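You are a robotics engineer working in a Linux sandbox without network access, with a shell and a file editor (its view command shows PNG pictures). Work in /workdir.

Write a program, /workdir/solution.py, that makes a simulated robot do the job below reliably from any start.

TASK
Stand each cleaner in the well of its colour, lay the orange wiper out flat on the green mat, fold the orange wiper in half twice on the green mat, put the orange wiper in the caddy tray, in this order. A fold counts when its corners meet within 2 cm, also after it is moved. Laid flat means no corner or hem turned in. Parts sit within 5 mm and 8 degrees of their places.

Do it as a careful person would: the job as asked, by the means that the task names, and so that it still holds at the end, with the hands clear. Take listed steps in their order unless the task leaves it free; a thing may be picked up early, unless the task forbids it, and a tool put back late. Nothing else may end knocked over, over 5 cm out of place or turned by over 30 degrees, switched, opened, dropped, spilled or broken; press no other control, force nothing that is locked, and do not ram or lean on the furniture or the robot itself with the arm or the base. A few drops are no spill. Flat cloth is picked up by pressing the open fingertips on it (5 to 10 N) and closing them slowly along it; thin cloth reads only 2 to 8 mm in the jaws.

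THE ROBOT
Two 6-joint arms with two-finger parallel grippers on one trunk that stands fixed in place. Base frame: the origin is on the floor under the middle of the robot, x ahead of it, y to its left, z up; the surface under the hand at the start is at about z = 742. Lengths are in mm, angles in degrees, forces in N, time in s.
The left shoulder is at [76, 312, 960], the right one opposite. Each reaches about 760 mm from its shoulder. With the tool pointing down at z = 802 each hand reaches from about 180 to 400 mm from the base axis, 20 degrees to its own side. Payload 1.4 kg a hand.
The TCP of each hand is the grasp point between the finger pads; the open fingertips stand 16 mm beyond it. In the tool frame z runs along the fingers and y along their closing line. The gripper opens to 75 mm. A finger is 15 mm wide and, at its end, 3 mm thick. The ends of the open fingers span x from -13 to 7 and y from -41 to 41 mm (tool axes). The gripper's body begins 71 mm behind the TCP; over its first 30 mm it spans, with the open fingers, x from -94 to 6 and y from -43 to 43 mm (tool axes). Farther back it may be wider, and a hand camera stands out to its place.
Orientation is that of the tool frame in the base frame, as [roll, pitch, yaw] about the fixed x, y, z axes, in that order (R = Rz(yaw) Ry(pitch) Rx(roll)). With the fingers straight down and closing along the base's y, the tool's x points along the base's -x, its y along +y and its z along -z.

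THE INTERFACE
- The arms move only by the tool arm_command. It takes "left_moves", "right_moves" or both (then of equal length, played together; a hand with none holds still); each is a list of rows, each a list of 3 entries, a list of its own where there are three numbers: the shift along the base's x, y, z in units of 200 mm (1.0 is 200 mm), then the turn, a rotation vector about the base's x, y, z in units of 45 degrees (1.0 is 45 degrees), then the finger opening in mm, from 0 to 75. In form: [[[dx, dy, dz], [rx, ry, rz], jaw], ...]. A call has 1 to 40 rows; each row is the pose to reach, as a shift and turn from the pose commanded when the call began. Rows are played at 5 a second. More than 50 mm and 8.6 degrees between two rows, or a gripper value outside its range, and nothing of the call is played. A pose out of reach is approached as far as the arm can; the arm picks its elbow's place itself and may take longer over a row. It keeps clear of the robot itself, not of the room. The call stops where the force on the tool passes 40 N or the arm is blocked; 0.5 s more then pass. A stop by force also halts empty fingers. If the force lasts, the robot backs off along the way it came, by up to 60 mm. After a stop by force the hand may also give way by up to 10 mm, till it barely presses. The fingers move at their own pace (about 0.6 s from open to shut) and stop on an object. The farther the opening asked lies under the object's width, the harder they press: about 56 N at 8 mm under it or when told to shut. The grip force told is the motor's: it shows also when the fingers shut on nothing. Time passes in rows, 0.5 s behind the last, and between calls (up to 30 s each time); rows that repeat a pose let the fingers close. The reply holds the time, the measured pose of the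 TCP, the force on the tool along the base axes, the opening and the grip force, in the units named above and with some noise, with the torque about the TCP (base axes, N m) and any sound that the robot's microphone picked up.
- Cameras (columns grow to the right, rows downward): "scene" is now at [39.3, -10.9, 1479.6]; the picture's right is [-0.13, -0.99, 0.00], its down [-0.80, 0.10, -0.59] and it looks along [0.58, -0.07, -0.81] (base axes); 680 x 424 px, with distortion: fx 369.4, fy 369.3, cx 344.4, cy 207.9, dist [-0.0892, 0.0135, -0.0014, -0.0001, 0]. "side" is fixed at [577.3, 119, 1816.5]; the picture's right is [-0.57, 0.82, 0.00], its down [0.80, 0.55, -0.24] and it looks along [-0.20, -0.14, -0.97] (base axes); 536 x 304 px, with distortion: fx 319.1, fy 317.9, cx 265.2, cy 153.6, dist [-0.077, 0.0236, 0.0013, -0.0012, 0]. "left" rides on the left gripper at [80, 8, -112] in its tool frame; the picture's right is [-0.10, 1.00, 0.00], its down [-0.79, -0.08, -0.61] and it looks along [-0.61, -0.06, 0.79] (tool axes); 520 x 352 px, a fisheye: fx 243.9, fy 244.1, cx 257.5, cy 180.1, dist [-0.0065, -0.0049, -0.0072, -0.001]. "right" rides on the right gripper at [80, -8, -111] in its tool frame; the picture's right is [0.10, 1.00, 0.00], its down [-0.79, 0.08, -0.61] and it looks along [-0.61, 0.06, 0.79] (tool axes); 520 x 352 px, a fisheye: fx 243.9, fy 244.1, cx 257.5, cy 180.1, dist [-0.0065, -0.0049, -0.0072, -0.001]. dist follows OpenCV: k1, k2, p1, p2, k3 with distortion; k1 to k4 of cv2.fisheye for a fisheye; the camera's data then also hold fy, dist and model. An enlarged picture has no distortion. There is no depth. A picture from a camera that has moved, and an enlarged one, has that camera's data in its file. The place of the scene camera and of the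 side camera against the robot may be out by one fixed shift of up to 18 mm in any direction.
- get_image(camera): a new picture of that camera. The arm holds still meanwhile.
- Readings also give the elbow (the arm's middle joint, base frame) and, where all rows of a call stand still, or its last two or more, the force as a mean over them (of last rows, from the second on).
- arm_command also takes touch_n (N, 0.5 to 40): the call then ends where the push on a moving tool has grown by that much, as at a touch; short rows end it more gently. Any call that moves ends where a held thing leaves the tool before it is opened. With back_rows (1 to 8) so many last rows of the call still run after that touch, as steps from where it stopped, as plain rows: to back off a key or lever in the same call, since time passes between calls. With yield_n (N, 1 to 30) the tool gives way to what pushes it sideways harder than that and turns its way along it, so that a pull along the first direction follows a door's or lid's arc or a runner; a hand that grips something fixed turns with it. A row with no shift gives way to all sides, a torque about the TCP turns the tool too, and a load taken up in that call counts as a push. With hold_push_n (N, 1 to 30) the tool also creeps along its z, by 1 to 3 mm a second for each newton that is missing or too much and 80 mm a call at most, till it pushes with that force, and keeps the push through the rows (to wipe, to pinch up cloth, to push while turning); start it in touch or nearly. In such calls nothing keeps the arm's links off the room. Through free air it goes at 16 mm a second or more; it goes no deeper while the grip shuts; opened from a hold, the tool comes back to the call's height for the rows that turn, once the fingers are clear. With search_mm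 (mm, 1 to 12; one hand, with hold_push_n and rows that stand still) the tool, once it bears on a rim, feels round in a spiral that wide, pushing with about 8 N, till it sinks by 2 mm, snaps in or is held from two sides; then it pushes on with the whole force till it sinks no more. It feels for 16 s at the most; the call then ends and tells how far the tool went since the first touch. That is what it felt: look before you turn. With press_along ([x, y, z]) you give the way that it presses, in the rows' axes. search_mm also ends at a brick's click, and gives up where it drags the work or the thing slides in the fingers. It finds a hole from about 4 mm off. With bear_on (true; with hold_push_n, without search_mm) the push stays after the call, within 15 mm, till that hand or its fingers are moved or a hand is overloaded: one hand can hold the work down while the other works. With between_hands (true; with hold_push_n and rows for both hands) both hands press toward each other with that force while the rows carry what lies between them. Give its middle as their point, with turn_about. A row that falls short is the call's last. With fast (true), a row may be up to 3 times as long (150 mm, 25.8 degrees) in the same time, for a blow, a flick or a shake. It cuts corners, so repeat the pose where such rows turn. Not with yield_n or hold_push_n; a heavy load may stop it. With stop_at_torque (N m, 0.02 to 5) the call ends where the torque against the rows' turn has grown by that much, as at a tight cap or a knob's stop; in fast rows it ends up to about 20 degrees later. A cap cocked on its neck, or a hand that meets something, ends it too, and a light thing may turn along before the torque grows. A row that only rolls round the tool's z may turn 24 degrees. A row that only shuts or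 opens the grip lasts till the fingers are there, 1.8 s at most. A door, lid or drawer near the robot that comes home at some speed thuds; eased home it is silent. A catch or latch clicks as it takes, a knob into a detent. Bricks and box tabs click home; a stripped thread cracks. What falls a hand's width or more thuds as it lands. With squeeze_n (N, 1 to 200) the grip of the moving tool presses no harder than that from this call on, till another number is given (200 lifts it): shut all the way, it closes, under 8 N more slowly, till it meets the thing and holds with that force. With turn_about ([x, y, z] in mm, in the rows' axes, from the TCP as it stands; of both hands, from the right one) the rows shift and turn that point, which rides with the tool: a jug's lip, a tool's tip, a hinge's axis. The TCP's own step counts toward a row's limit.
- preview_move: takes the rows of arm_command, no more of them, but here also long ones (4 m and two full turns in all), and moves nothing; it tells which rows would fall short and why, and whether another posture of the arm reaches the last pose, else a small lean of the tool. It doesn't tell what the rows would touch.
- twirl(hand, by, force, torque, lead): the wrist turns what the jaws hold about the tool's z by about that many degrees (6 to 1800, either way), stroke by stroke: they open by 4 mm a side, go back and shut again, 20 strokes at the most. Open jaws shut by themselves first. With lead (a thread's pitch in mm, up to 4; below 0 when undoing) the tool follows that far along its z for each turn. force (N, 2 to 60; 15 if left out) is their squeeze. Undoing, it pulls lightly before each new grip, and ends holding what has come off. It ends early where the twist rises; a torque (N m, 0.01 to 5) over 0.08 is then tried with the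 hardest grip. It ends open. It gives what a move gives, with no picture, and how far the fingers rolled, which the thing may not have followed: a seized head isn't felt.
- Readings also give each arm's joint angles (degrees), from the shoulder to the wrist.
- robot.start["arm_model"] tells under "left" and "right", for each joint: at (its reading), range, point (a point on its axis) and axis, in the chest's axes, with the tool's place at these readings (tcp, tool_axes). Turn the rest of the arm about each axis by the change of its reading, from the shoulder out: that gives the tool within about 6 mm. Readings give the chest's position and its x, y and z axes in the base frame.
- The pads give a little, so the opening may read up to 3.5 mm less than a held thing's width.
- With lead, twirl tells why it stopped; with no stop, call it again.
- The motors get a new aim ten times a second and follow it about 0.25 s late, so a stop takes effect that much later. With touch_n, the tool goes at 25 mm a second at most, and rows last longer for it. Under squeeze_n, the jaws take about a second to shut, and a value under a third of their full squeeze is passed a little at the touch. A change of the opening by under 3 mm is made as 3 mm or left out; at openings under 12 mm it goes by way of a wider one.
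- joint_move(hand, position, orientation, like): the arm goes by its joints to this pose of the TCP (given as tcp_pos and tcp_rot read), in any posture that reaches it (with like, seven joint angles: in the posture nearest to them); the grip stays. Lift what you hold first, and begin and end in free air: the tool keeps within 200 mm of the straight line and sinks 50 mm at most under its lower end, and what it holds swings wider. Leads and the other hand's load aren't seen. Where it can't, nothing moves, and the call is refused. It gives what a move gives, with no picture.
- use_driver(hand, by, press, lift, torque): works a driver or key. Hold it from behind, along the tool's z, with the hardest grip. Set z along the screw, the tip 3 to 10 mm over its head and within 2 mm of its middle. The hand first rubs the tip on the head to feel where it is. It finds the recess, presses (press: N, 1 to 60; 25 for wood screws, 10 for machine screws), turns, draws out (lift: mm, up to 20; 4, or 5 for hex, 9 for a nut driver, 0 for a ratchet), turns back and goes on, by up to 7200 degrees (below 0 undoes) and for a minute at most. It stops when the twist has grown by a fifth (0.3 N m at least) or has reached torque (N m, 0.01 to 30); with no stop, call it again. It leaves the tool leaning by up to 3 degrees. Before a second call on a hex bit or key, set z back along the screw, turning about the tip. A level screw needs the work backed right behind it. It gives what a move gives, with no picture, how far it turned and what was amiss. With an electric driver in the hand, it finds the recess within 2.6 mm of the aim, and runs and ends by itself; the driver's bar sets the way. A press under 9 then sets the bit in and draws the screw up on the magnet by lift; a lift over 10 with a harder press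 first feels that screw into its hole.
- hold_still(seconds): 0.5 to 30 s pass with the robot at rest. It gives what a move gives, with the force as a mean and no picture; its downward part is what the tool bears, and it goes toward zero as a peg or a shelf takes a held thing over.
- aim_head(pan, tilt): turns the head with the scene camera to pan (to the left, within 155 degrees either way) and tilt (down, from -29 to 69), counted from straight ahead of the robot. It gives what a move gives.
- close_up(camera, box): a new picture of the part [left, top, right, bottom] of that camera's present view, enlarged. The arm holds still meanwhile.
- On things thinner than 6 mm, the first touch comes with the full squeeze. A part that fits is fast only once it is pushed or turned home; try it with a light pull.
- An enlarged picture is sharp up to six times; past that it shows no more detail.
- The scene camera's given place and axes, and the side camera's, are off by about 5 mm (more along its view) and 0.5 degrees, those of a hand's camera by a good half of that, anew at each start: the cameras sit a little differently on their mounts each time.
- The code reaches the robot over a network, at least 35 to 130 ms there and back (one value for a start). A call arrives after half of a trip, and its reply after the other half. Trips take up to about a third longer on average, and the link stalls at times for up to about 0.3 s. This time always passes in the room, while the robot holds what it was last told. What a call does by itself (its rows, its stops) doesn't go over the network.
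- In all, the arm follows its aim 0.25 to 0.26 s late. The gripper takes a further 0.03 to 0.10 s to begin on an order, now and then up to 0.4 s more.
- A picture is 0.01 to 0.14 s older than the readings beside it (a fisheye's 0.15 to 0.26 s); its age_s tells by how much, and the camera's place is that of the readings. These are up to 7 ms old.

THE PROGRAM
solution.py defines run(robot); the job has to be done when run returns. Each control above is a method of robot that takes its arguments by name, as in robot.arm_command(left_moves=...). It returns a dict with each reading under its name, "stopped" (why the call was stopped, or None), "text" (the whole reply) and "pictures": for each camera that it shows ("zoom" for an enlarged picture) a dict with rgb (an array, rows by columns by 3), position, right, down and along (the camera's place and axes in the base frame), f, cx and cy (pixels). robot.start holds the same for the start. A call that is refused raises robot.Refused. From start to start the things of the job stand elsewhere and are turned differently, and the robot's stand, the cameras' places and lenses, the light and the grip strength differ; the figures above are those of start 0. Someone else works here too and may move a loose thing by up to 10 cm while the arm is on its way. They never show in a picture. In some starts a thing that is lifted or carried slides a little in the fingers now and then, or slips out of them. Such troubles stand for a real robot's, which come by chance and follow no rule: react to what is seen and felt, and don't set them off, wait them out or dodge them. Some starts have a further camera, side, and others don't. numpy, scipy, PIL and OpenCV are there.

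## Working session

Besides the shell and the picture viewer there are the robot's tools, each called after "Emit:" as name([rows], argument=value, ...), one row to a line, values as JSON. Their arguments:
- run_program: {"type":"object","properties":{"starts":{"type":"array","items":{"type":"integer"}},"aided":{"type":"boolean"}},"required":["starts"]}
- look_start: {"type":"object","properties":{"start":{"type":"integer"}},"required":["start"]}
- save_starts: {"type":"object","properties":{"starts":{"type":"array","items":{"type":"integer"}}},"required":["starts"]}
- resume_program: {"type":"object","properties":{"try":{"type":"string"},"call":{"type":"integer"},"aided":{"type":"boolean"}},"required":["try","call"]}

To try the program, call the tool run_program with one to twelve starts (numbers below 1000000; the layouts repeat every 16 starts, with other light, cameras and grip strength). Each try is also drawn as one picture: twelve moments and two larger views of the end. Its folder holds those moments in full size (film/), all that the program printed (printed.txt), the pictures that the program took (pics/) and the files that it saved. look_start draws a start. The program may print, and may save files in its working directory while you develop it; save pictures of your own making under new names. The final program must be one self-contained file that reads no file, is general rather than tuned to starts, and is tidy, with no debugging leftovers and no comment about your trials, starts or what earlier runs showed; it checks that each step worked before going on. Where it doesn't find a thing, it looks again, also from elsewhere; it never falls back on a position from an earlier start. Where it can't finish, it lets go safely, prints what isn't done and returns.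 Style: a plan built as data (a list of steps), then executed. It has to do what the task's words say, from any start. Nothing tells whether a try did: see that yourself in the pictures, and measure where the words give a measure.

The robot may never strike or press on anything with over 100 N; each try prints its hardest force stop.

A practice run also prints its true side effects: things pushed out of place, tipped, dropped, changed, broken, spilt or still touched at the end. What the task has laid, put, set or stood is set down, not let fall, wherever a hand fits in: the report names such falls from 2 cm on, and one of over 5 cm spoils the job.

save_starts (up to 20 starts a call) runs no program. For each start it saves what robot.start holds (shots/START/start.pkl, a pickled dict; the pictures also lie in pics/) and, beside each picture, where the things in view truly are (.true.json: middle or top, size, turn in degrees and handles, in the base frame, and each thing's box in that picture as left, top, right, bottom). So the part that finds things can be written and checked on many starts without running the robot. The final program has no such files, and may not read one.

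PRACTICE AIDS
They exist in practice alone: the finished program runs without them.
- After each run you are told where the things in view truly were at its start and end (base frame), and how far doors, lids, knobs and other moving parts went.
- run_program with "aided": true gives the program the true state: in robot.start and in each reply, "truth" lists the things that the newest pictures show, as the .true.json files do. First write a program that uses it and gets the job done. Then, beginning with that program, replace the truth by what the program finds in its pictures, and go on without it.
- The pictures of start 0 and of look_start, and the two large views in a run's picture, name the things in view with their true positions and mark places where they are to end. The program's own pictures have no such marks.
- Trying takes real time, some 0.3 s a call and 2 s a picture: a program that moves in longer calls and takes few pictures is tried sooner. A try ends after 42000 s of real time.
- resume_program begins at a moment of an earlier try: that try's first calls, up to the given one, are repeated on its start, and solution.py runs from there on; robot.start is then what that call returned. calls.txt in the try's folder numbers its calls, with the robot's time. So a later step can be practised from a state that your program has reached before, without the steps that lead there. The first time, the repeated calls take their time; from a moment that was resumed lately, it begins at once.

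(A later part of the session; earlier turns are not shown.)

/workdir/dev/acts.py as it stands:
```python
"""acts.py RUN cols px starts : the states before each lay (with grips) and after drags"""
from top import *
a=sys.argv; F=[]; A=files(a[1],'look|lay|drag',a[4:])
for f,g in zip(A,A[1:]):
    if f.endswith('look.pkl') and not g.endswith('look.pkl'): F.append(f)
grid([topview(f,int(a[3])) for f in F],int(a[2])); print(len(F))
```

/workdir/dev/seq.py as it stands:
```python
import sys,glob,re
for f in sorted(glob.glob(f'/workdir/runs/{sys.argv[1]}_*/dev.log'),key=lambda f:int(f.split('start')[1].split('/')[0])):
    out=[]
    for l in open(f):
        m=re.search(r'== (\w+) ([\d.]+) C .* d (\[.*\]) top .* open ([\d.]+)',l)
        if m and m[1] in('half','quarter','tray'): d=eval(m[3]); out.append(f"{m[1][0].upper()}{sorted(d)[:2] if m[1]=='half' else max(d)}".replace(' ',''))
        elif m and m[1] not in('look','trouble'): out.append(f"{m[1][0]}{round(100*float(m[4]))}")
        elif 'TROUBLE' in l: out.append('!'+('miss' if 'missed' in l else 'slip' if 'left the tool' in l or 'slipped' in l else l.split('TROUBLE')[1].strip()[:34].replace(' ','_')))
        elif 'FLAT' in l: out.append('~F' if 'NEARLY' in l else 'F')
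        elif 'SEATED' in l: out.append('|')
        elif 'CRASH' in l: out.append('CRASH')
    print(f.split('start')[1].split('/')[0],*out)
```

Emit:
run_program(starts=[64,65,66,67,68,69,70,71,72,73,74,75], aided=true)

```text
start 64: the program ran to its end; ended at 617 s after 269 calls; force stops 0; side effects: none; picture: runs/057_start64/film.png
truly, at the start (base frame, mm): contact cleaner can middle [615.0, 213.0, 802.0], turned 18.0 degrees; alcohol bottle middle [652.0, 84.0, 790.0], turned 108.0 degrees; swab tube middle [548.0, 140.0, 785.0], turned -62.0 degrees; grease pen middle [538.0, 192.0, 795.0], turned -80.0 degrees; orange wiper middle [439.0, -210.0, 762.0], its own corners [[526.0, -153.0, 743.0], [497.0, -240.0, 743.0], [386.0, -220.0, 743.0], [422.0, -129.0, 752.0]], 26% lying open; green mat top [410.0, -145.0, 742.0], turned 90.0 degrees; caddy tray top [344.0, 180.0, 744.0], turned 90.0 degrees; blue lead middle [344.0, 483.0, 743.0]; black lead middle [344.0, 381.0, 743.0]; brown lead middle [344.0, 585.0, 743.0]; blue plug middle [472.0, 459.0, 746.0], turned -90.0 degrees; blue plug middle [472.0, 507.0, 746.0], turned -90.0 degrees; black plug middle [472.0, 405.0, 746.0], turned -90.0 degrees; brown plug middle [472.0, 561.0, 746.0], turned -90.0 degrees; black plug middle [472.0, 357.0, 746.0], turned -90.0 degrees; brown plug middle [472.0, 609.0, 746.0], turned -90.0 degrees
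truly, at the end (base frame, mm): contact cleaner can middle [615.0, 213.0, 802.0], turned 18.0 degrees; alcohol bottle middle [652.0, 84.0, 790.0], turned 108.0 degrees; swab tube middle [548.0, 140.0, 785.0], turned -62.0 degrees; grease pen middle [538.0, 192.0, 795.0], turned -80.0 degrees; orange wiper middle [494.0, -122.0, 755.0], its own corners [[402.0, -183.0, 744.0], [537.0, -259.0, 743.0], [378.0, -118.0, 743.0], [516.0, 39.0, 752.0]], 34% lying open; green mat top [410.0, -145.0, 742.0], turned 90.0 degrees; caddy tray top [344.0, 180.0, 744.0], turned 90.0 degrees; blue lead middle [344.0, 483.0, 743.0]; brown lead middle [344.0, 585.0, 743.0]; black lead middle [344.0, 381.0, 743.0]; blue plug middle [472.0, 507.0, 746.0], turned -90.0 degrees; blue work t-shirt middle [424.0, -666.0, 786.0], its own corners (two of the hem, then the upper outer ends) [[522.0, -709.0, 742.0], [490.0, -690.0, 741.0], [520.0, -626.0, 770.0], [520.0, -641.0, 744.0]], the middle of its top edge [365.0, -645.0, 819.0], 12% lying open; blue plug middle [472.0, 459.0, 746.0], turned -90.0 degrees; brown plug middle [472.0, 561.0, 746.0], turned -90.0 degrees; black plug middle [472.0, 405.0, 746.0], turned -90.0 degrees; brown plug middle [472.0, 609.0, 746.0], turned -90.0 degrees

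start 65: the program ran to its end; ended at 633 s after 275 calls; force stops 0; side effects: none; picture: runs/057_start65/film.png
truly, at the start (base frame, mm): contact cleaner can middle [619.0, -45.0, 802.0], turned 47.0 degrees; alcohol bottle middle [634.0, 82.0, 790.0], turned 151.0 degrees; swab tube middle [627.0, -135.0, 785.0], turned 178.0 degrees; grease pen middle [486.0, 128.0, 795.0], turned -60.0 degrees; orange wiper middle [339.0, -208.0, 759.0], its own corners [[448.0, -200.0, 746.0], [380.0, -253.0, 743.0], [254.0, -195.0, 745.0], [343.0, -118.0, 757.0]], 27% lying open; green mat top [360.0, -245.0, 742.0], turned 90.0 degrees; caddy tray top [294.0, 80.0, 744.0], turned 90.0 degrees; blue lead middle [294.0, 383.0, 743.0]; brown lead middle [294.0, 485.0, 743.0]; blue plug middle [422.0, 407.0, 746.0], turned -90.0 degrees; brown plug middle [422.0, 461.0, 746.0], turned -90.0 degrees; blue plug middle [422.0, 359.0, 746.0], turned -90.0 degrees; black lead middle [294.0, 281.0, 743.0]; brown plug middle [422.0, 509.0, 746.0], turned -90.0 degrees; black plug middle [422.0, 305.0, 746.0], turned -90.0 degrees; black plug middle [422.0, 257.0, 746.0], turned -90.0 degrees
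truly, at the end (base frame, mm): contact cleaner can middle [619.0, -45.0, 802.0], turned 47.0 degrees; alcohol bottle middle [634.0, 82.0, 790.0], turned 151.0 degrees; swab tube middle [627.0, -135.0, 785.0], turned 178.0 degrees; grease pen middle [486.0, 128.0, 795.0], turned -60.0 degrees; orange wiper middle [406.0, -212.0, 747.0], its own corners [[532.0, -71.0, 751.0], [456.0, -336.0, 745.0], [294.0, -357.0, 743.0], [266.0, -87.0, 743.0]], 74% lying open; green mat top [360.0, -245.0, 742.0], turned 90.0 degrees; caddy tray top [294.0, 80.0, 744.0], turned 90.0 degrees; brown lead middle [294.0, 485.0, 743.0]; blue lead middle [294.0, 383.0, 743.0]; brown plug middle [422.0, 509.0, 746.0], turned -90.0 degrees; brown plug middle [422.0, 461.0, 746.0], turned -90.0 degrees; blue plug middle [422.0, 407.0, 746.0], turned -90.0 degrees; blue plug middle [422.0, 359.0, 746.0], turned -90.0 degrees; black lead middle [294.0, 281.0, 743.0]; black plug middle [422.0, 305.0, 746.0], turned -90.0 degrees; blue work t-shirt middle [374.0, -766.0, 786.0], its own corners (two of the hem, then the upper outer ends) [[472.0, -809.0, 742.0], [440.0, -790.0, 741.0], [470.0, -726.0, 770.0], [470.0, -741.0, 744.0]], the middle of its top edge [315.0, -745.0, 819.0], 12% lying open

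start 66: the program ran to its end; ended at 719 s after 321 calls; force stops 0; side effects: none; picture: runs/057_start66/film.png
truly, at the start (base frame, mm): contact cleaner can middle [621.0, 71.0, 802.0], turned 49.0 degrees; alcohol bottle middle [662.0, -186.0, 790.0], turned -121.0 degrees; swab tube middle [610.0, -21.0, 785.0], turned -82.0 degrees; grease pen middle [540.0, 108.0, 795.0], turned -113.0 degrees; orange wiper middle [430.0, -224.0, 759.0], its own corners [[546.0, -219.0, 745.0], [480.0, -278.0, 743.0], [341.0, -205.0, 744.0], [394.0, -110.0, 752.0]], 30% lying open; green mat top [410.0, -245.0, 742.0], turned 90.0 degrees; caddy tray top [344.0, 80.0, 744.0], turned 90.0 degrees; blue lead middle [344.0, 383.0, 743.0]; brown lead middle [344.0, 485.0, 743.0]; black lead middle [344.0, 281.0, 743.0]; blue plug middle [472.0, 407.0, 746.0], turned -90.0 degrees; brown plug middle [472.0, 461.0, 746.0], turned -90.0 degrees; blue plug middle [472.0, 359.0, 746.0], turned -90.0 degrees; brown plug middle [472.0, 509.0, 746.0], turned -90.0 degrees; black plug middle [472.0, 305.0, 746.0], turned -90.0 degrees; black plug middle [472.0, 257.0, 746.0], turned -90.0 degrees
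truly, at the end (base frame, mm): contact cleaner can middle [621.0, 71.0, 802.0], turned 49.0 degrees; alcohol bottle middle [662.0, -186.0, 790.0], turned -121.0 degrees; swab tube middle [610.0, -21.0, 785.0], turned -82.0 degrees; grease pen middle [540.0, 108.0, 795.0], turned -113.0 degrees; orange wiper middle [326.0, 49.0, 758.0], its own corners [[359.0, -53.0, 761.0], [288.0, -41.0, 741.0], [411.0, 15.0, 745.0], [390.0, -7.0, 746.0]], 29% lying open; green mat top [410.0, -245.0, 742.0], turned 90.0 degrees; caddy tray top [344.0, 80.0, 744.0], turned 90.0 degrees; brown lead middle [344.0, 485.0, 743.0]; blue lead middle [344.0, 383.0, 743.0]; brown plug middle [472.0, 509.0, 746.0], turned -90.0 degrees; brown plug middle [472.0, 461.0, 746.0], turned -90.0 degrees; blue plug middle [472.0, 407.0, 746.0], turned -90.0 degrees; blue plug middle [472.0, 359.0, 746.0], turned -90.0 degrees; black lead middle [344.0, 281.0, 743.0]; black plug middle [472.0, 305.0, 746.0], turned -90.0 degrees; blue work t-shirt middle [424.0, -766.0, 786.0], its own corners (two of the hem, then the upper outer ends) [[522.0, -809.0, 742.0], [490.0, -790.0, 741.0], [520.0, -726.0, 770.0], [520.0, -741.0, 744.0]], the middle of its top edge [365.0, -745.0, 819.0], 12% lying open

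start 67: the program ran to its end; ended at 734 s after 332 calls; force stops 0; side effects: none; picture: runs/057_start67/film.png
truly, at the start (base frame, mm): contact cleaner can middle [503.0, 42.0, 802.0], turned 78.0 degrees; alcohol bottle middle [603.0, 73.0, 790.0], turned 135.0 degrees; swab tube middle [517.0, 159.0, 785.0], turned -176.0 degrees; grease pen middle [502.0, 112.0, 795.0], turned -76.0 degrees; orange wiper middle [415.0, -214.0, 759.0], its own corners [[509.0, -150.0, 743.0], [477.0, -241.0, 743.0], [357.0, -245.0, 743.0], [383.0, -133.0, 766.0]], 29% lying open; green mat top [360.0, -195.0, 742.0], turned 90.0 degrees; caddy tray top [294.0, 130.0, 744.0], turned 90.0 degrees; blue lead middle [294.0, 433.0, 743.0]; brown lead middle [294.0, 535.0, 743.0]; black lead middle [294.0, 331.0, 743.0]; blue plug middle [422.0, 457.0, 746.0], turned -90.0 degrees; blue plug middle [422.0, 409.0, 746.0], turned -90.0 degrees; brown plug middle [422.0, 511.0, 746.0], turned -90.0 degrees; black plug middle [422.0, 355.0, 746.0], turned -90.0 degrees; brown plug middle [422.0, 559.0, 746.0], turned -90.0 degrees; black plug middle [422.0, 307.0, 746.0], turned -90.0 degrees
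truly, at the end (base frame, mm): contact cleaner can middle [503.0, 42.0, 802.0], turned 78.0 degrees; alcohol bottle middle [603.0, 73.0, 790.0], turned 135.0 degrees; swab tube middle [517.0, 159.0, 785.0], turned -176.0 degrees; grease pen middle [502.0, 112.0, 795.0], turned -76.0 degrees; orange wiper middle [381.0, -150.0, 748.0], its own corners [[290.0, 9.0, 746.0], [477.0, -22.0, 751.0], [465.0, -307.0, 750.0], [270.0, -287.0, 743.0]], 70% lying open; green mat top [360.0, -195.0, 742.0], turned 90.0 degrees; caddy tray top [294.0, 130.0, 744.0], turned 90.0 degrees; brown lead middle [294.0, 535.0, 743.0]; blue lead middle [294.0, 433.0, 743.0]; brown plug middle [422.0, 511.0, 746.0], turned -90.0 degrees; blue plug middle [422.0, 457.0, 746.0], turned -90.0 degrees; brown plug middle [422.0, 559.0, 746.0], turned -90.0 degrees; blue plug middle [422.0, 409.0, 746.0], turned -90.0 degrees; black lead middle [294.0, 331.0, 743.0]; black plug middle [422.0, 355.0, 746.0], turned -90.0 degrees; blue work t-shirt middle [374.0, -716.0, 786.0], its own corners (two of the hem, then the upper outer ends) [[472.0, -759.0, 742.0], [440.0, -740.0, 741.0], [470.0, -676.0, 770.0], [470.0, -691.0, 744.0]], the middle of its top edge [315.0, -695.0, 819.0], 12% lying open

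start 68: the program ran to its end; ended at 220 s after 109 calls; force stops 0; side effects: none; picture: runs/057_start68/film.png
truly, at the start (base frame, mm): contact cleaner can middle [597.0, 49.0, 802.0], turned 171.0 degrees; alcohol bottle middle [563.0, 124.0, 790.0], turned -55.0 degrees; swab tube middle [652.0, 206.0, 785.0], turned 133.0 degrees; grease pen middle [546.0, 229.0, 795.0], turned -71.0 degrees; orange wiper middle [374.0, -259.0, 764.0], its own corners [[440.0, -171.0, 743.0], [433.0, -275.0, 743.0], [349.0, -303.0, 743.0], [384.0, -199.0, 774.0]], 25% lying open; green mat top [360.0, -195.0, 742.0], turned 90.0 degrees; caddy tray top [294.0, 130.0, 744.0], turned 90.0 degrees; blue lead middle [294.0, 433.0, 743.0]; brown lead middle [294.0, 535.0, 743.0]; black lead middle [294.0, 331.0, 743.0]; blue plug middle [422.0, 457.0, 746.0], turned -90.0 degrees; blue plug middle [422.0, 409.0, 746.0], turned -90.0 degrees; brown plug middle [422.0, 511.0, 746.0], turned -90.0 degrees; black plug middle [422.0, 355.0, 746.0], turned -90.0 degrees; brown plug middle [422.0, 559.0, 746.0], turned -90.0 degrees; black plug middle [422.0, 307.0, 746.0], turned -90.0 degrees
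truly, at the end (base frame, mm): contact cleaner can middle [597.0, 49.0, 802.0], turned 171.0 degrees; alcohol bottle middle [563.0, 124.0, 790.0], turned -55.0 degrees; swab tube middle [652.0, 206.0, 785.0], turned 133.0 degrees; grease pen middle [546.0, 229.0, 795.0], turned -71.0 degrees; orange wiper middle [493.0, -196.0, 755.0], its own corners [[533.0, -277.0, 743.0], [509.0, -37.0, 766.0], [368.0, -185.0, 760.0], [502.0, -311.0, 743.0]], 30% lying open; green mat top [360.0, -195.0, 742.0], turned 90.0 degrees; caddy tray top [294.0, 130.0, 744.0], turned 90.0 degrees; brown lead middle [294.0, 535.0, 743.0]; blue lead middle [294.0, 433.0, 743.0]; brown plug middle [422.0, 511.0, 746.0], turned -90.0 degrees; blue plug middle [422.0, 457.0, 746.0], turned -90.0 degrees; brown plug middle [422.0, 559.0, 746.0], turned -90.0 degrees; blue plug middle [422.0, 409.0, 746.0], turned -90.0 degrees; black lead middle [294.0, 331.0, 743.0]; black plug middle [422.0, 355.0, 746.0], turned -90.0 degrees; blue work t-shirt middle [374.0, -716.0, 786.0], its own corners (two of the hem, then the upper outer ends) [[472.0, -759.0, 742.0], [440.0, -740.0, 741.0], [470.0, -676.0, 770.0], [470.0, -691.0, 744.0]], the middle of its top edge [315.0, -695.0, 819.0], 12% lying open
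CRASH

start 69: the program ran to its end; ended at 603 s after 267 calls; force stops 0; side effects: none; picture: runs/057_start69/film.png
truly, at the start (base frame, mm): contact cleaner can middle [640.0, 17.0, 802.0], turned 154.0 degrees; alcohol bottle middle [683.0, 239.0, 790.0], turned -113.0 degrees; swab tube middle [545.0, 164.0, 785.0], turned 22.0 degrees; grease pen middle [657.0, 170.0, 795.0], turned -68.0 degrees; orange wiper middle [361.0, -152.0, 758.0], its own corners [[442.0, -71.0, 743.0], [426.0, -159.0, 743.0], [303.0, -197.0, 743.0], [318.0, -79.0, 757.0]], 27% lying open; green mat top [410.0, -145.0, 742.0], turned 90.0 degrees; caddy tray top [344.0, 180.0, 744.0], turned 90.0 degrees; cleaning caddy middle [375.0, 180.0, 759.0], turned -90.0 degrees; black lead middle [344.0, 381.0, 743.0]; black plug middle [472.0, 357.0, 746.0], turned -90.0 degrees; black plug middle [472.0, 405.0, 746.0], turned -90.0 degrees; blue lead middle [344.0, 483.0, 743.0]; blue plug middle [472.0, 459.0, 746.0], turned -90.0 degrees; blue plug middle [472.0, 507.0, 746.0], turned -90.0 degrees; brown plug middle [472.0, 561.0, 746.0], turned -90.0 degrees; brown lead middle [344.0, 585.0, 743.0]
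truly, at the end (base frame, mm): contact cleaner can middle [640.0, 17.0, 802.0], turned 154.0 degrees; alcohol bottle middle [683.0, 239.0, 790.0], turned -113.0 degrees; swab tube middle [545.0, 164.0, 785.0], turned 22.0 degrees; grease pen middle [657.0, 170.0, 795.0], turned -68.0 degrees; orange wiper middle [381.0, -121.0, 744.0], its own corners [[240.0, -259.0, 743.0], [232.0, 22.0, 743.0], [521.0, 33.0, 749.0], [533.0, -258.0, 743.0]], 99% lying open; green mat top [410.0, -145.0, 742.0], turned 90.0 degrees; caddy tray top [344.0, 180.0, 744.0], turned 90.0 degrees; blue lead middle [344.0, 483.0, 743.0]; brown lead middle [344.0, 585.0, 743.0]; black lead middle [344.0, 381.0, 743.0]; blue plug middle [472.0, 507.0, 746.0], turned -90.0 degrees; blue plug middle [472.0, 459.0, 746.0], turned -90.0 degrees; blue work t-shirt middle [424.0, -666.0, 786.0], its own corners (two of the hem, then the upper outer ends) [[522.0, -709.0, 742.0], [490.0, -690.0, 741.0], [520.0, -626.0, 770.0], [520.0, -641.0, 744.0]], the middle of its top edge [365.0, -645.0, 819.0], 12% lying open; brown plug middle [472.0, 561.0, 746.0], turned -90.0 degrees; black plug middle [472.0, 405.0, 746.0], turned -90.0 degrees; brown plug middle [472.0, 609.0, 746.0], turned -90.0 degrees

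start 70: the program ran to its end; ended at 389 s after 169 calls; force stops 0; side effects: none; picture: runs/057_start70/film.png
truly, at the start (base frame, mm): contact cleaner can middle [587.0, 210.0, 802.0], turned 2.0 degrees; alcohol bottle middle [613.0, 109.0, 790.0], turned 24.0 degrees; swab tube middle [500.0, 162.0, 785.0], turned -124.0 degrees; grease pen middle [533.0, 257.0, 795.0], turned -83.0 degrees; orange wiper middle [363.0, -131.0, 758.0], its own corners [[467.0, -79.0, 747.0], [430.0, -154.0, 743.0], [305.0, -154.0, 743.0], [248.0, -85.0, 743.0]], 30% lying open; green mat top [360.0, -145.0, 742.0], turned 90.0 degrees; caddy tray top [294.0, 180.0, 744.0], turned 90.0 degrees; blue lead middle [294.0, 483.0, 743.0]; black lead middle [294.0, 381.0, 743.0]; brown lead middle [294.0, 585.0, 743.0]; blue plug middle [422.0, 459.0, 746.0], turned -90.0 degrees; blue plug middle [422.0, 507.0, 746.0], turned -90.0 degrees; black plug middle [422.0, 405.0, 746.0], turned -90.0 degrees; brown plug middle [422.0, 561.0, 746.0], turned -90.0 degrees; black plug middle [422.0, 357.0, 746.0], turned -90.0 degrees; brown plug middle [422.0, 609.0, 746.0], turned -90.0 degrees
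truly, at the end (base frame, mm): contact cleaner can middle [587.0, 210.0, 802.0], turned 2.0 degrees; alcohol bottle middle [613.0, 109.0, 790.0], turned 24.0 degrees; swab tube middle [500.0, 162.0, 785.0], turned -124.0 degrees; grease pen middle [533.0, 257.0, 795.0], turned -83.0 degrees; orange wiper middle [408.0, -92.0, 751.0], its own corners [[413.0, 74.0, 769.0], [331.0, -116.0, 743.0], [462.0, -275.0, 747.0], [366.0, -73.0, 743.0]], 41% lying open; green mat top [360.0, -145.0, 742.0], turned 90.0 degrees; caddy tray top [294.0, 180.0, 744.0], turned 90.0 degrees; blue lead middle [294.0, 483.0, 743.0]; brown lead middle [294.0, 585.0, 743.0]; black lead middle [294.0, 381.0, 743.0]; blue plug middle [422.0, 507.0, 746.0], turned -90.0 degrees; blue plug middle [422.0, 459.0, 746.0], turned -90.0 degrees; blue work t-shirt middle [374.0, -666.0, 786.0], its own corners (two of the hem, then the upper outer ends) [[473.0, -709.0, 742.0], [440.0, -690.0, 741.0], [471.0, -626.0, 770.0], [470.0, -641.0, 744.0]], the middle of its top edge [315.0, -645.0, 819.0], 12% lying open; brown plug middle [422.0, 561.0, 746.0], turned -90.0 degrees; black plug middle [422.0, 405.0, 746.0], turned -90.0 degrees; brown plug middle [422.0, 609.0, 746.0], turned -90.0 degrees
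CRASH

start 71: the program ran to its end; ended at 604 s after 261 calls; force stops 0; side effects: none; picture: runs/057_start71/film.png
truly, at the start (base frame, mm): contact cleaner can middle [645.0, 67.0, 802.0], turned -102.0 degrees; alcohol bottle middle [666.0, 193.0, 790.0], turned 33.0 degrees; swab tube middle [633.0, 260.0, 785.0], turned -95.0 degrees; grease pen middle [547.0, 226.0, 795.0], turned -104.0 degrees; orange wiper middle [417.0, -176.0, 760.0], its own corners [[520.0, -158.0, 743.0], [464.0, -223.0, 743.0], [378.0, -210.0, 743.0], [403.0, -65.0, 752.0]], 25% lying open; green mat top [410.0, -145.0, 742.0], turned 90.0 degrees; caddy tray top [344.0, 180.0, 744.0], turned 90.0 degrees; cleaning caddy middle [375.0, 180.0, 759.0], turned -90.0 degrees; black lead middle [344.0, 381.0, 743.0]; black plug middle [472.0, 357.0, 746.0], turned -90.0 degrees; black plug middle [472.0, 405.0, 746.0], turned -90.0 degrees; blue lead middle [344.0, 483.0, 743.0]; blue plug middle [472.0, 459.0, 746.0], turned -90.0 degrees; blue plug middle [472.0, 507.0, 746.0], turned -90.0 degrees; brown plug middle [472.0, 561.0, 746.0], turned -90.0 degrees
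truly, at the end (base frame, mm): contact cleaner can middle [645.0, 67.0, 802.0], turned -102.0 degrees; alcohol bottle middle [666.0, 193.0, 790.0], turned 33.0 degrees; swab tube middle [633.0, 260.0, 785.0], turned -95.0 degrees; grease pen middle [547.0, 226.0, 795.0], turned -104.0 degrees; orange wiper middle [494.0, -73.0, 754.0], its own corners [[530.0, 36.0, 767.0], [478.0, 31.0, 745.0], [443.0, -120.0, 743.0], [520.0, -230.0, 751.0]], 38% lying open; green mat top [410.0, -145.0, 742.0], turned 90.0 degrees; caddy tray top [344.0, 180.0, 744.0], turned 90.0 degrees; blue lead middle [344.0, 483.0, 743.0]; brown lead middle [344.0, 585.0, 743.0]; black lead middle [344.0, 381.0, 743.0]; blue plug middle [472.0, 507.0, 746.0], turned -90.0 degrees; blue plug middle [472.0, 459.0, 746.0], turned -90.0 degrees; brown plug middle [472.0, 561.0, 746.0], turned -90.0 degrees; blue work t-shirt middle [424.0, -666.0, 786.0], its own corners (two of the hem, then the upper outer ends) [[522.0, -709.0, 742.0], [490.0, -690.0, 741.0], [520.0, -626.0, 770.0], [520.0, -641.0, 744.0]], the middle of its top edge [365.0, -645.0, 819.0], 12% lying open; black plug middle [472.0, 405.0, 746.0], turned -90.0 degrees; brown plug middle [472.0, 609.0, 746.0], turned -90.0 degrees
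CRASH

start 72: the program ran to its end; ended at 654 s after 280 calls; force stops 0; side effects: none; picture: runs/057_start72/film.png
truly, at the start (base frame, mm): contact cleaner can middle [688.0, 130.0, 802.0], turned 134.0 degrees; alcohol bottle middle [607.0, 211.0, 790.0], turned -26.0 degrees; swab tube middle [502.0, 162.0, 785.0], turned -116.0 degrees; grease pen middle [617.0, 310.0, 795.0], turned -88.0 degrees; orange wiper middle [334.0, -63.0, 764.0], its own corners [[382.0, 26.0, 750.0], [389.0, -71.0, 743.0], [308.0, -124.0, 743.0], [319.0, 15.0, 789.0]], 21% lying open; green mat top [360.0, -95.0, 742.0], turned 90.0 degrees; caddy tray top [294.0, 230.0, 744.0], turned 90.0 degrees; blue lead middle [294.0, 533.0, 743.0]; black lead middle [294.0, 431.0, 743.0]; brown lead middle [294.0, 635.0, 743.0]; blue plug middle [422.0, 509.0, 746.0], turned -90.0 degrees; black plug middle [422.0, 455.0, 746.0], turned -90.0 degrees; blue plug middle [422.0, 557.0, 746.0], turned -90.0 degrees; black plug middle [422.0, 407.0, 746.0], turned -90.0 degrees; brown plug middle [422.0, 611.0, 746.0], turned -90.0 degrees; brown plug middle [422.0, 659.0, 746.0], turned -90.0 degrees
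truly, at the end (base frame, mm): contact cleaner can middle [688.0, 130.0, 802.0], turned 134.0 degrees; alcohol bottle middle [607.0, 211.0, 790.0], turned -26.0 degrees; swab tube middle [502.0, 162.0, 785.0], turned -116.0 degrees; grease pen middle [617.0, 310.0, 795.0], turned -88.0 degrees; orange wiper middle [415.0, -82.0, 750.0], its own corners [[560.0, -45.0, 758.0], [307.0, -76.0, 767.0], [308.0, -100.0, 748.0], [555.0, -164.0, 758.0]], 48% lying open; green mat top [360.0, -95.0, 742.0], turned 90.0 degrees; caddy tray top [294.0, 230.0, 744.0], turned 90.0 degrees; blue lead middle [294.0, 533.0, 743.0]; black lead middle [294.0, 431.0, 743.0]; blue work t-shirt middle [374.0, -616.0, 786.0], its own corners (two of the hem, then the upper outer ends) [[472.0, -659.0, 742.0], [440.0, -640.0, 741.0], [470.0, -576.0, 770.0], [470.0, -591.0, 744.0]], the middle of its top edge [315.0, -595.0, 819.0], 12% lying open; blue plug middle [422.0, 509.0, 746.0], turned -90.0 degrees; black plug middle [422.0, 455.0, 746.0], turned -90.0 degrees; blue plug middle [422.0, 557.0, 746.0], turned -90.0 degrees; black plug middle [422.0, 407.0, 746.0], turned -90.0 degrees; brown lead middle [294.0, 635.0, 743.0]; brown plug middle [422.0, 611.0, 746.0], turned -90.0 degrees

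start 73: the program ran to its end; ended at 637 s after 273 calls; force stops 0; side effects: none; picture: runs/057_start73/film.png
truly, at the start (base frame, mm): contact cleaner can middle [624.0, 85.0, 802.0], turned 12.0 degrees; alcohol bottle middle [555.0, 56.0, 790.0], turned 8.0 degrees; swab tube middle [574.0, 169.0, 785.0], turned -34.0 degrees; grease pen middle [667.0, 160.0, 795.0], turned -120.0 degrees; orange wiper middle [423.0, -177.0, 762.0], its own corners [[484.0, -103.0, 751.0], [480.0, -197.0, 743.0], [365.0, -209.0, 743.0], [421.0, -99.0, 752.0]], 22% lying open; green mat top [410.0, -195.0, 742.0], turned 90.0 degrees; caddy tray top [344.0, 130.0, 744.0], turned 90.0 degrees; blue lead middle [344.0, 433.0, 743.0]; brown lead middle [344.0, 535.0, 743.0]; black lead middle [344.0, 331.0, 743.0]; blue plug middle [472.0, 457.0, 746.0], turned -90.0 degrees; blue plug middle [472.0, 409.0, 746.0], turned -90.0 degrees; brown plug middle [472.0, 511.0, 746.0], turned -90.0 degrees; black plug middle [472.0, 355.0, 746.0], turned -90.0 degrees; brown plug middle [472.0, 559.0, 746.0], turned -90.0 degrees; black plug middle [472.0, 307.0, 746.0], turned -90.0 degrees
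truly, at the end (base frame, mm): contact cleaner can middle [624.0, 85.0, 802.0], turned 12.0 degrees; alcohol bottle middle [555.0, 56.0, 790.0], turned 8.0 degrees; swab tube middle [574.0, 169.0, 785.0], turned -34.0 degrees; grease pen middle [667.0, 160.0, 795.0], turned -120.0 degrees; orange wiper middle [399.0, -155.0, 745.0], its own corners [[469.0, -8.0, 745.0], [291.0, -30.0, 743.0], [264.0, -291.0, 765.0], [462.0, -301.0, 745.0]], 82% lying open; green mat top [410.0, -195.0, 742.0], turned 90.0 degrees; caddy tray top [344.0, 130.0, 744.0], turned 90.0 degrees; brown lead middle [344.0, 535.0, 743.0]; blue lead middle [344.0, 433.0, 743.0]; black lead middle [344.0, 331.0, 743.0]; brown plug middle [472.0, 511.0, 746.0], turned -90.0 degrees; blue plug middle [472.0, 457.0, 746.0], turned -90.0 degrees; brown plug middle [472.0, 559.0, 746.0], turned -90.0 degrees; blue plug middle [472.0, 409.0, 746.0], turned -90.0 degrees; black plug middle [472.0, 355.0, 746.0], turned -90.0 degrees; blue work t-shirt middle [424.0, -716.0, 786.0], its own corners (two of the hem, then the upper outer ends) [[522.0, -759.0, 742.0], [490.0, -740.0, 741.0], [520.0, -676.0, 770.0], [520.0, -691.0, 744.0]], the middle of its top edge [365.0, -695.0, 819.0], 12% lying open

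start 74: the program ran to its end; ended at 604 s after 258 calls; force stops 0; side effects: none; picture: runs/057_start74/film.png
truly, at the start (base frame, mm): contact cleaner can middle [686.0, -32.0, 802.0], turned 31.0 degrees; alcohol bottle middle [716.0, 134.0, 790.0], turned -144.0 degrees; swab tube middle [542.0, 122.0, 785.0], turned -55.0 degrees; grease pen middle [527.0, 227.0, 795.0], turned -98.0 degrees; orange wiper middle [358.0, -252.0, 759.0], its own corners [[478.0, -240.0, 743.0], [410.0, -305.0, 743.0], [278.0, -251.0, 743.0], [297.0, -155.0, 743.0]], 29% lying open; green mat top [360.0, -195.0, 742.0], turned 90.0 degrees; caddy tray top [294.0, 130.0, 744.0], turned 90.0 degrees; blue lead middle [294.0, 433.0, 743.0]; brown lead middle [294.0, 535.0, 743.0]; black lead middle [294.0, 331.0, 743.0]; blue plug middle [422.0, 457.0, 746.0], turned -90.0 degrees; blue plug middle [422.0, 409.0, 746.0], turned -90.0 degrees; brown plug middle [422.0, 511.0, 746.0], turned -90.0 degrees; black plug middle [422.0, 355.0, 746.0], turned -90.0 degrees; brown plug middle [422.0, 559.0, 746.0], turned -90.0 degrees; black plug middle [422.0, 307.0, 746.0], turned -90.0 degrees
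truly, at the end (base frame, mm): contact cleaner can middle [686.0, -32.0, 802.0], turned 31.0 degrees; alcohol bottle middle [716.0, 134.0, 790.0], turned -144.0 degrees; swab tube middle [542.0, 122.0, 785.0], turned -55.0 degrees; grease pen middle [527.0, 227.0, 795.0], turned -98.0 degrees; orange wiper middle [396.0, -139.0, 749.0], its own corners [[270.0, -14.0, 743.0], [534.0, -24.0, 766.0], [520.0, -275.0, 766.0], [264.0, -247.0, 757.0]], 74% lying open; green mat top [360.0, -195.0, 742.0], turned 90.0 degrees; caddy tray top [294.0, 130.0, 744.0], turned 90.0 degrees; brown lead middle [294.0, 535.0, 743.0]; blue lead middle [294.0, 433.0, 743.0]; brown plug middle [422.0, 511.0, 746.0], turned -90.0 degrees; blue plug middle [422.0, 457.0, 746.0], turned -90.0 degrees; brown plug middle [422.0, 559.0, 746.0], turned -90.0 degrees; blue plug middle [422.0, 409.0, 746.0], turned -90.0 degrees; black lead middle [294.0, 331.0, 743.0]; black plug middle [422.0, 355.0, 746.0], turned -90.0 degrees; blue work t-shirt middle [374.0, -716.0, 786.0], its own corners (two of the hem, then the upper outer ends) [[473.0, -759.0, 742.0], [440.0, -740.0, 741.0], [471.0, -676.0, 770.0], [470.0, -691.0, 744.0]], the middle of its top edge [315.0, -695.0, 819.0], 12% lying open

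start 75: the program ran to its end; ended at 118 s after 65 calls; force stops 0; side effects: none; picture: runs/057_start75/film.png
truly, at the start (base frame, mm): contact cleaner can middle [611.0, 264.0, 802.0], turned -97.0 degrees; alcohol bottle middle [505.0, 226.0, 790.0], turned -3.0 degrees; swab tube middle [613.0, 140.0, 785.0], turned 56.0 degrees; grease pen middle [596.0, 347.0, 795.0], turned -112.0 degrees; orange wiper middle [417.0, -51.0, 760.0], its own corners [[508.0, -3.0, 756.0], [471.0, -87.0, 743.0], [354.0, -55.0, 743.0], [382.0, 34.0, 744.0]], 23% lying open; green mat top [360.0, -45.0, 742.0], turned 90.0 degrees; caddy tray top [294.0, 280.0, 744.0], turned 90.0 degrees; cleaning caddy middle [325.0, 280.0, 759.0], turned -90.0 degrees; black lead middle [294.0, 481.0, 743.0]; black plug middle [422.0, 457.0, 746.0], turned -90.0 degrees; black plug middle [422.0, 505.0, 746.0], turned -90.0 degrees; blue plug middle [422.0, 559.0, 746.0], turned -90.0 degrees; blue lead middle [294.0, 583.0, 743.0]; blue plug middle [422.0, 607.0, 746.0], turned -90.0 degrees
truly, at the end (base frame, mm): contact cleaner can middle [611.0, 264.0, 802.0], turned -97.0 degrees; alcohol bottle middle [505.0, 226.0, 790.0], turned -3.0 degrees; swab tube middle [613.0, 140.0, 785.0], turned 56.0 degrees; grease pen middle [596.0, 347.0, 795.0], turned -112.0 degrees; orange wiper middle [474.0, -119.0, 751.0], its own corners [[516.0, -31.0, 761.0], [516.0, 66.0, 748.0], [323.0, -150.0, 743.0], [537.0, -170.0, 774.0]], 46% lying open; green mat top [360.0, -45.0, 742.0], turned 90.0 degrees; caddy tray top [294.0, 280.0, 744.0], turned 90.0 degrees; blue work t-shirt middle [374.0, -566.0, 786.0], its own corners (two of the hem, then the upper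 outer ends) [[472.0, -609.0, 742.0], [440.0, -590.0, 741.0], [470.0, -526.0, 770.0], [470.0, -541.0, 744.0]], the middle of its top edge [315.0, -545.0, 819.0], 12% lying open; black lead middle [294.0, 481.0, 743.0]; blue lead middle [294.0, 583.0, 743.0]; black plug middle [422.0, 505.0, 746.0], turned -90.0 degrees; black plug middle [422.0, 457.0, 746.0], turned -90.0 degrees; blue plug middle [422.0, 559.0, 746.0], turned -90.0 degrees; blue plug middle [422.0, 607.0, 746.0], turned -90.0 degrees; brown lead middle [294.0, 685.0, 743.0]; brown plug middle [422.0, 661.0, 746.0], turned -90.0 degrees
CRASH
```

```bash
cd /workdir/dev && python seq.py 057; grep -h -A22 CRASH ../runs/057_start75/dev.log | tail -16; for s in 68 70 71; do tail -4 ../runs/057_start$s/dev.log | cut -c1-200; done
```

```text
64 d29 l43 l65 l81 l89 l95 l94 l61 d34 l38 l51 l29 l34
65 d27 d33 l38 d45 l41 l39 l57 l87 !miss l92 l96 l95 l75 l74
66 d34 l70 l82 l78 l72 l80 l93 l94 l90 l95 l92 l95 F H[5,21] Q88 T135
67 d32 l45 l70 l93 l98 F !the_fingers_do_not_find_the_middle l82 l97 F !the_fingers_do_not_find_the_middle l83 l99 F !the_fingers_do_not_find_the_middle
68 d23 d38 d33 l28 l30 CRASH
69 d31 d37 l56 l83 l96 l73 l59 !miss d40 d54 l67 l91 l96 l99
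70 d36 d38 l45 l43 l41 l33 l40 l41 CRASH
71 d42 l46 l48 l52 l50 l67 l73 l87 l60 l36 l38 l38 CRASH
72 d39 l57 l61 l95 l97 l97 l93 l96 l95 l58 l56 l50 l41 l48
73 d30 l39 l44 l48 l71 l91 l93 l93 l83 l84 l84 l82 l82
74 d48 d40 l45 l38 l56 d25 d27 l43 d36 l44 l50 l62 d42 l74
75 d31 l46 CRASH
    attempt(w, w.spread)
    ~~~~~~~^^^^^^^^^^^^^
  File "solution.py", line 1818, in attempt
    try: f(); return True
         ~^^
  File "solution.py", line 1525, in spread
    stances = self.last_held and self.mishaps < 2 and self.pair(shape)
                                                      ~~~~~~~~~^^^^^^^
  File "solution.py", line 1448, in pair
    holds = dict(zip(HANDS, sorted([self.hold_at(shape, k, end, way), self.hold_at(shape, end, k, -way)],
                                                                      ~~~~~~~~~~~~^^^^^^^^^^^^^^^^^^^^^
  File "solution.py", line 1422, in hold_at
    if stuck and shape.bend[k - 16 * way] < 115:
                 ~~~~~~~~~~^^^^^^^^^^^^^^
IndexError: index 465 is out of bounds for axis 0 with size 463

    if stuck and shape.bend[k - 16 * way] < 115:
                 ~~~~~~~~~~^^^^^^^^^^^^^^
IndexError: index 462 is out of bounds for axis 0 with size 454

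    if stuck and shape.bend[k - 16 * way] < 115:
                 ~~~~~~~~~~^^^^^^^^^^^^^^
IndexError: index 451 is out of bounds for axis 0 with size 445

    if stuck and shape.bend[k - 16 * way] < 115:
                 ~~~~~~~~~~^^^^^^^^^^^^^^
IndexError: index 455 is out of bounds for axis 0 with size 448
```

```bash
cd /workdir/dev && python acts.py 057 9 176 64 65 66 69 72 73
```

```text
78
```

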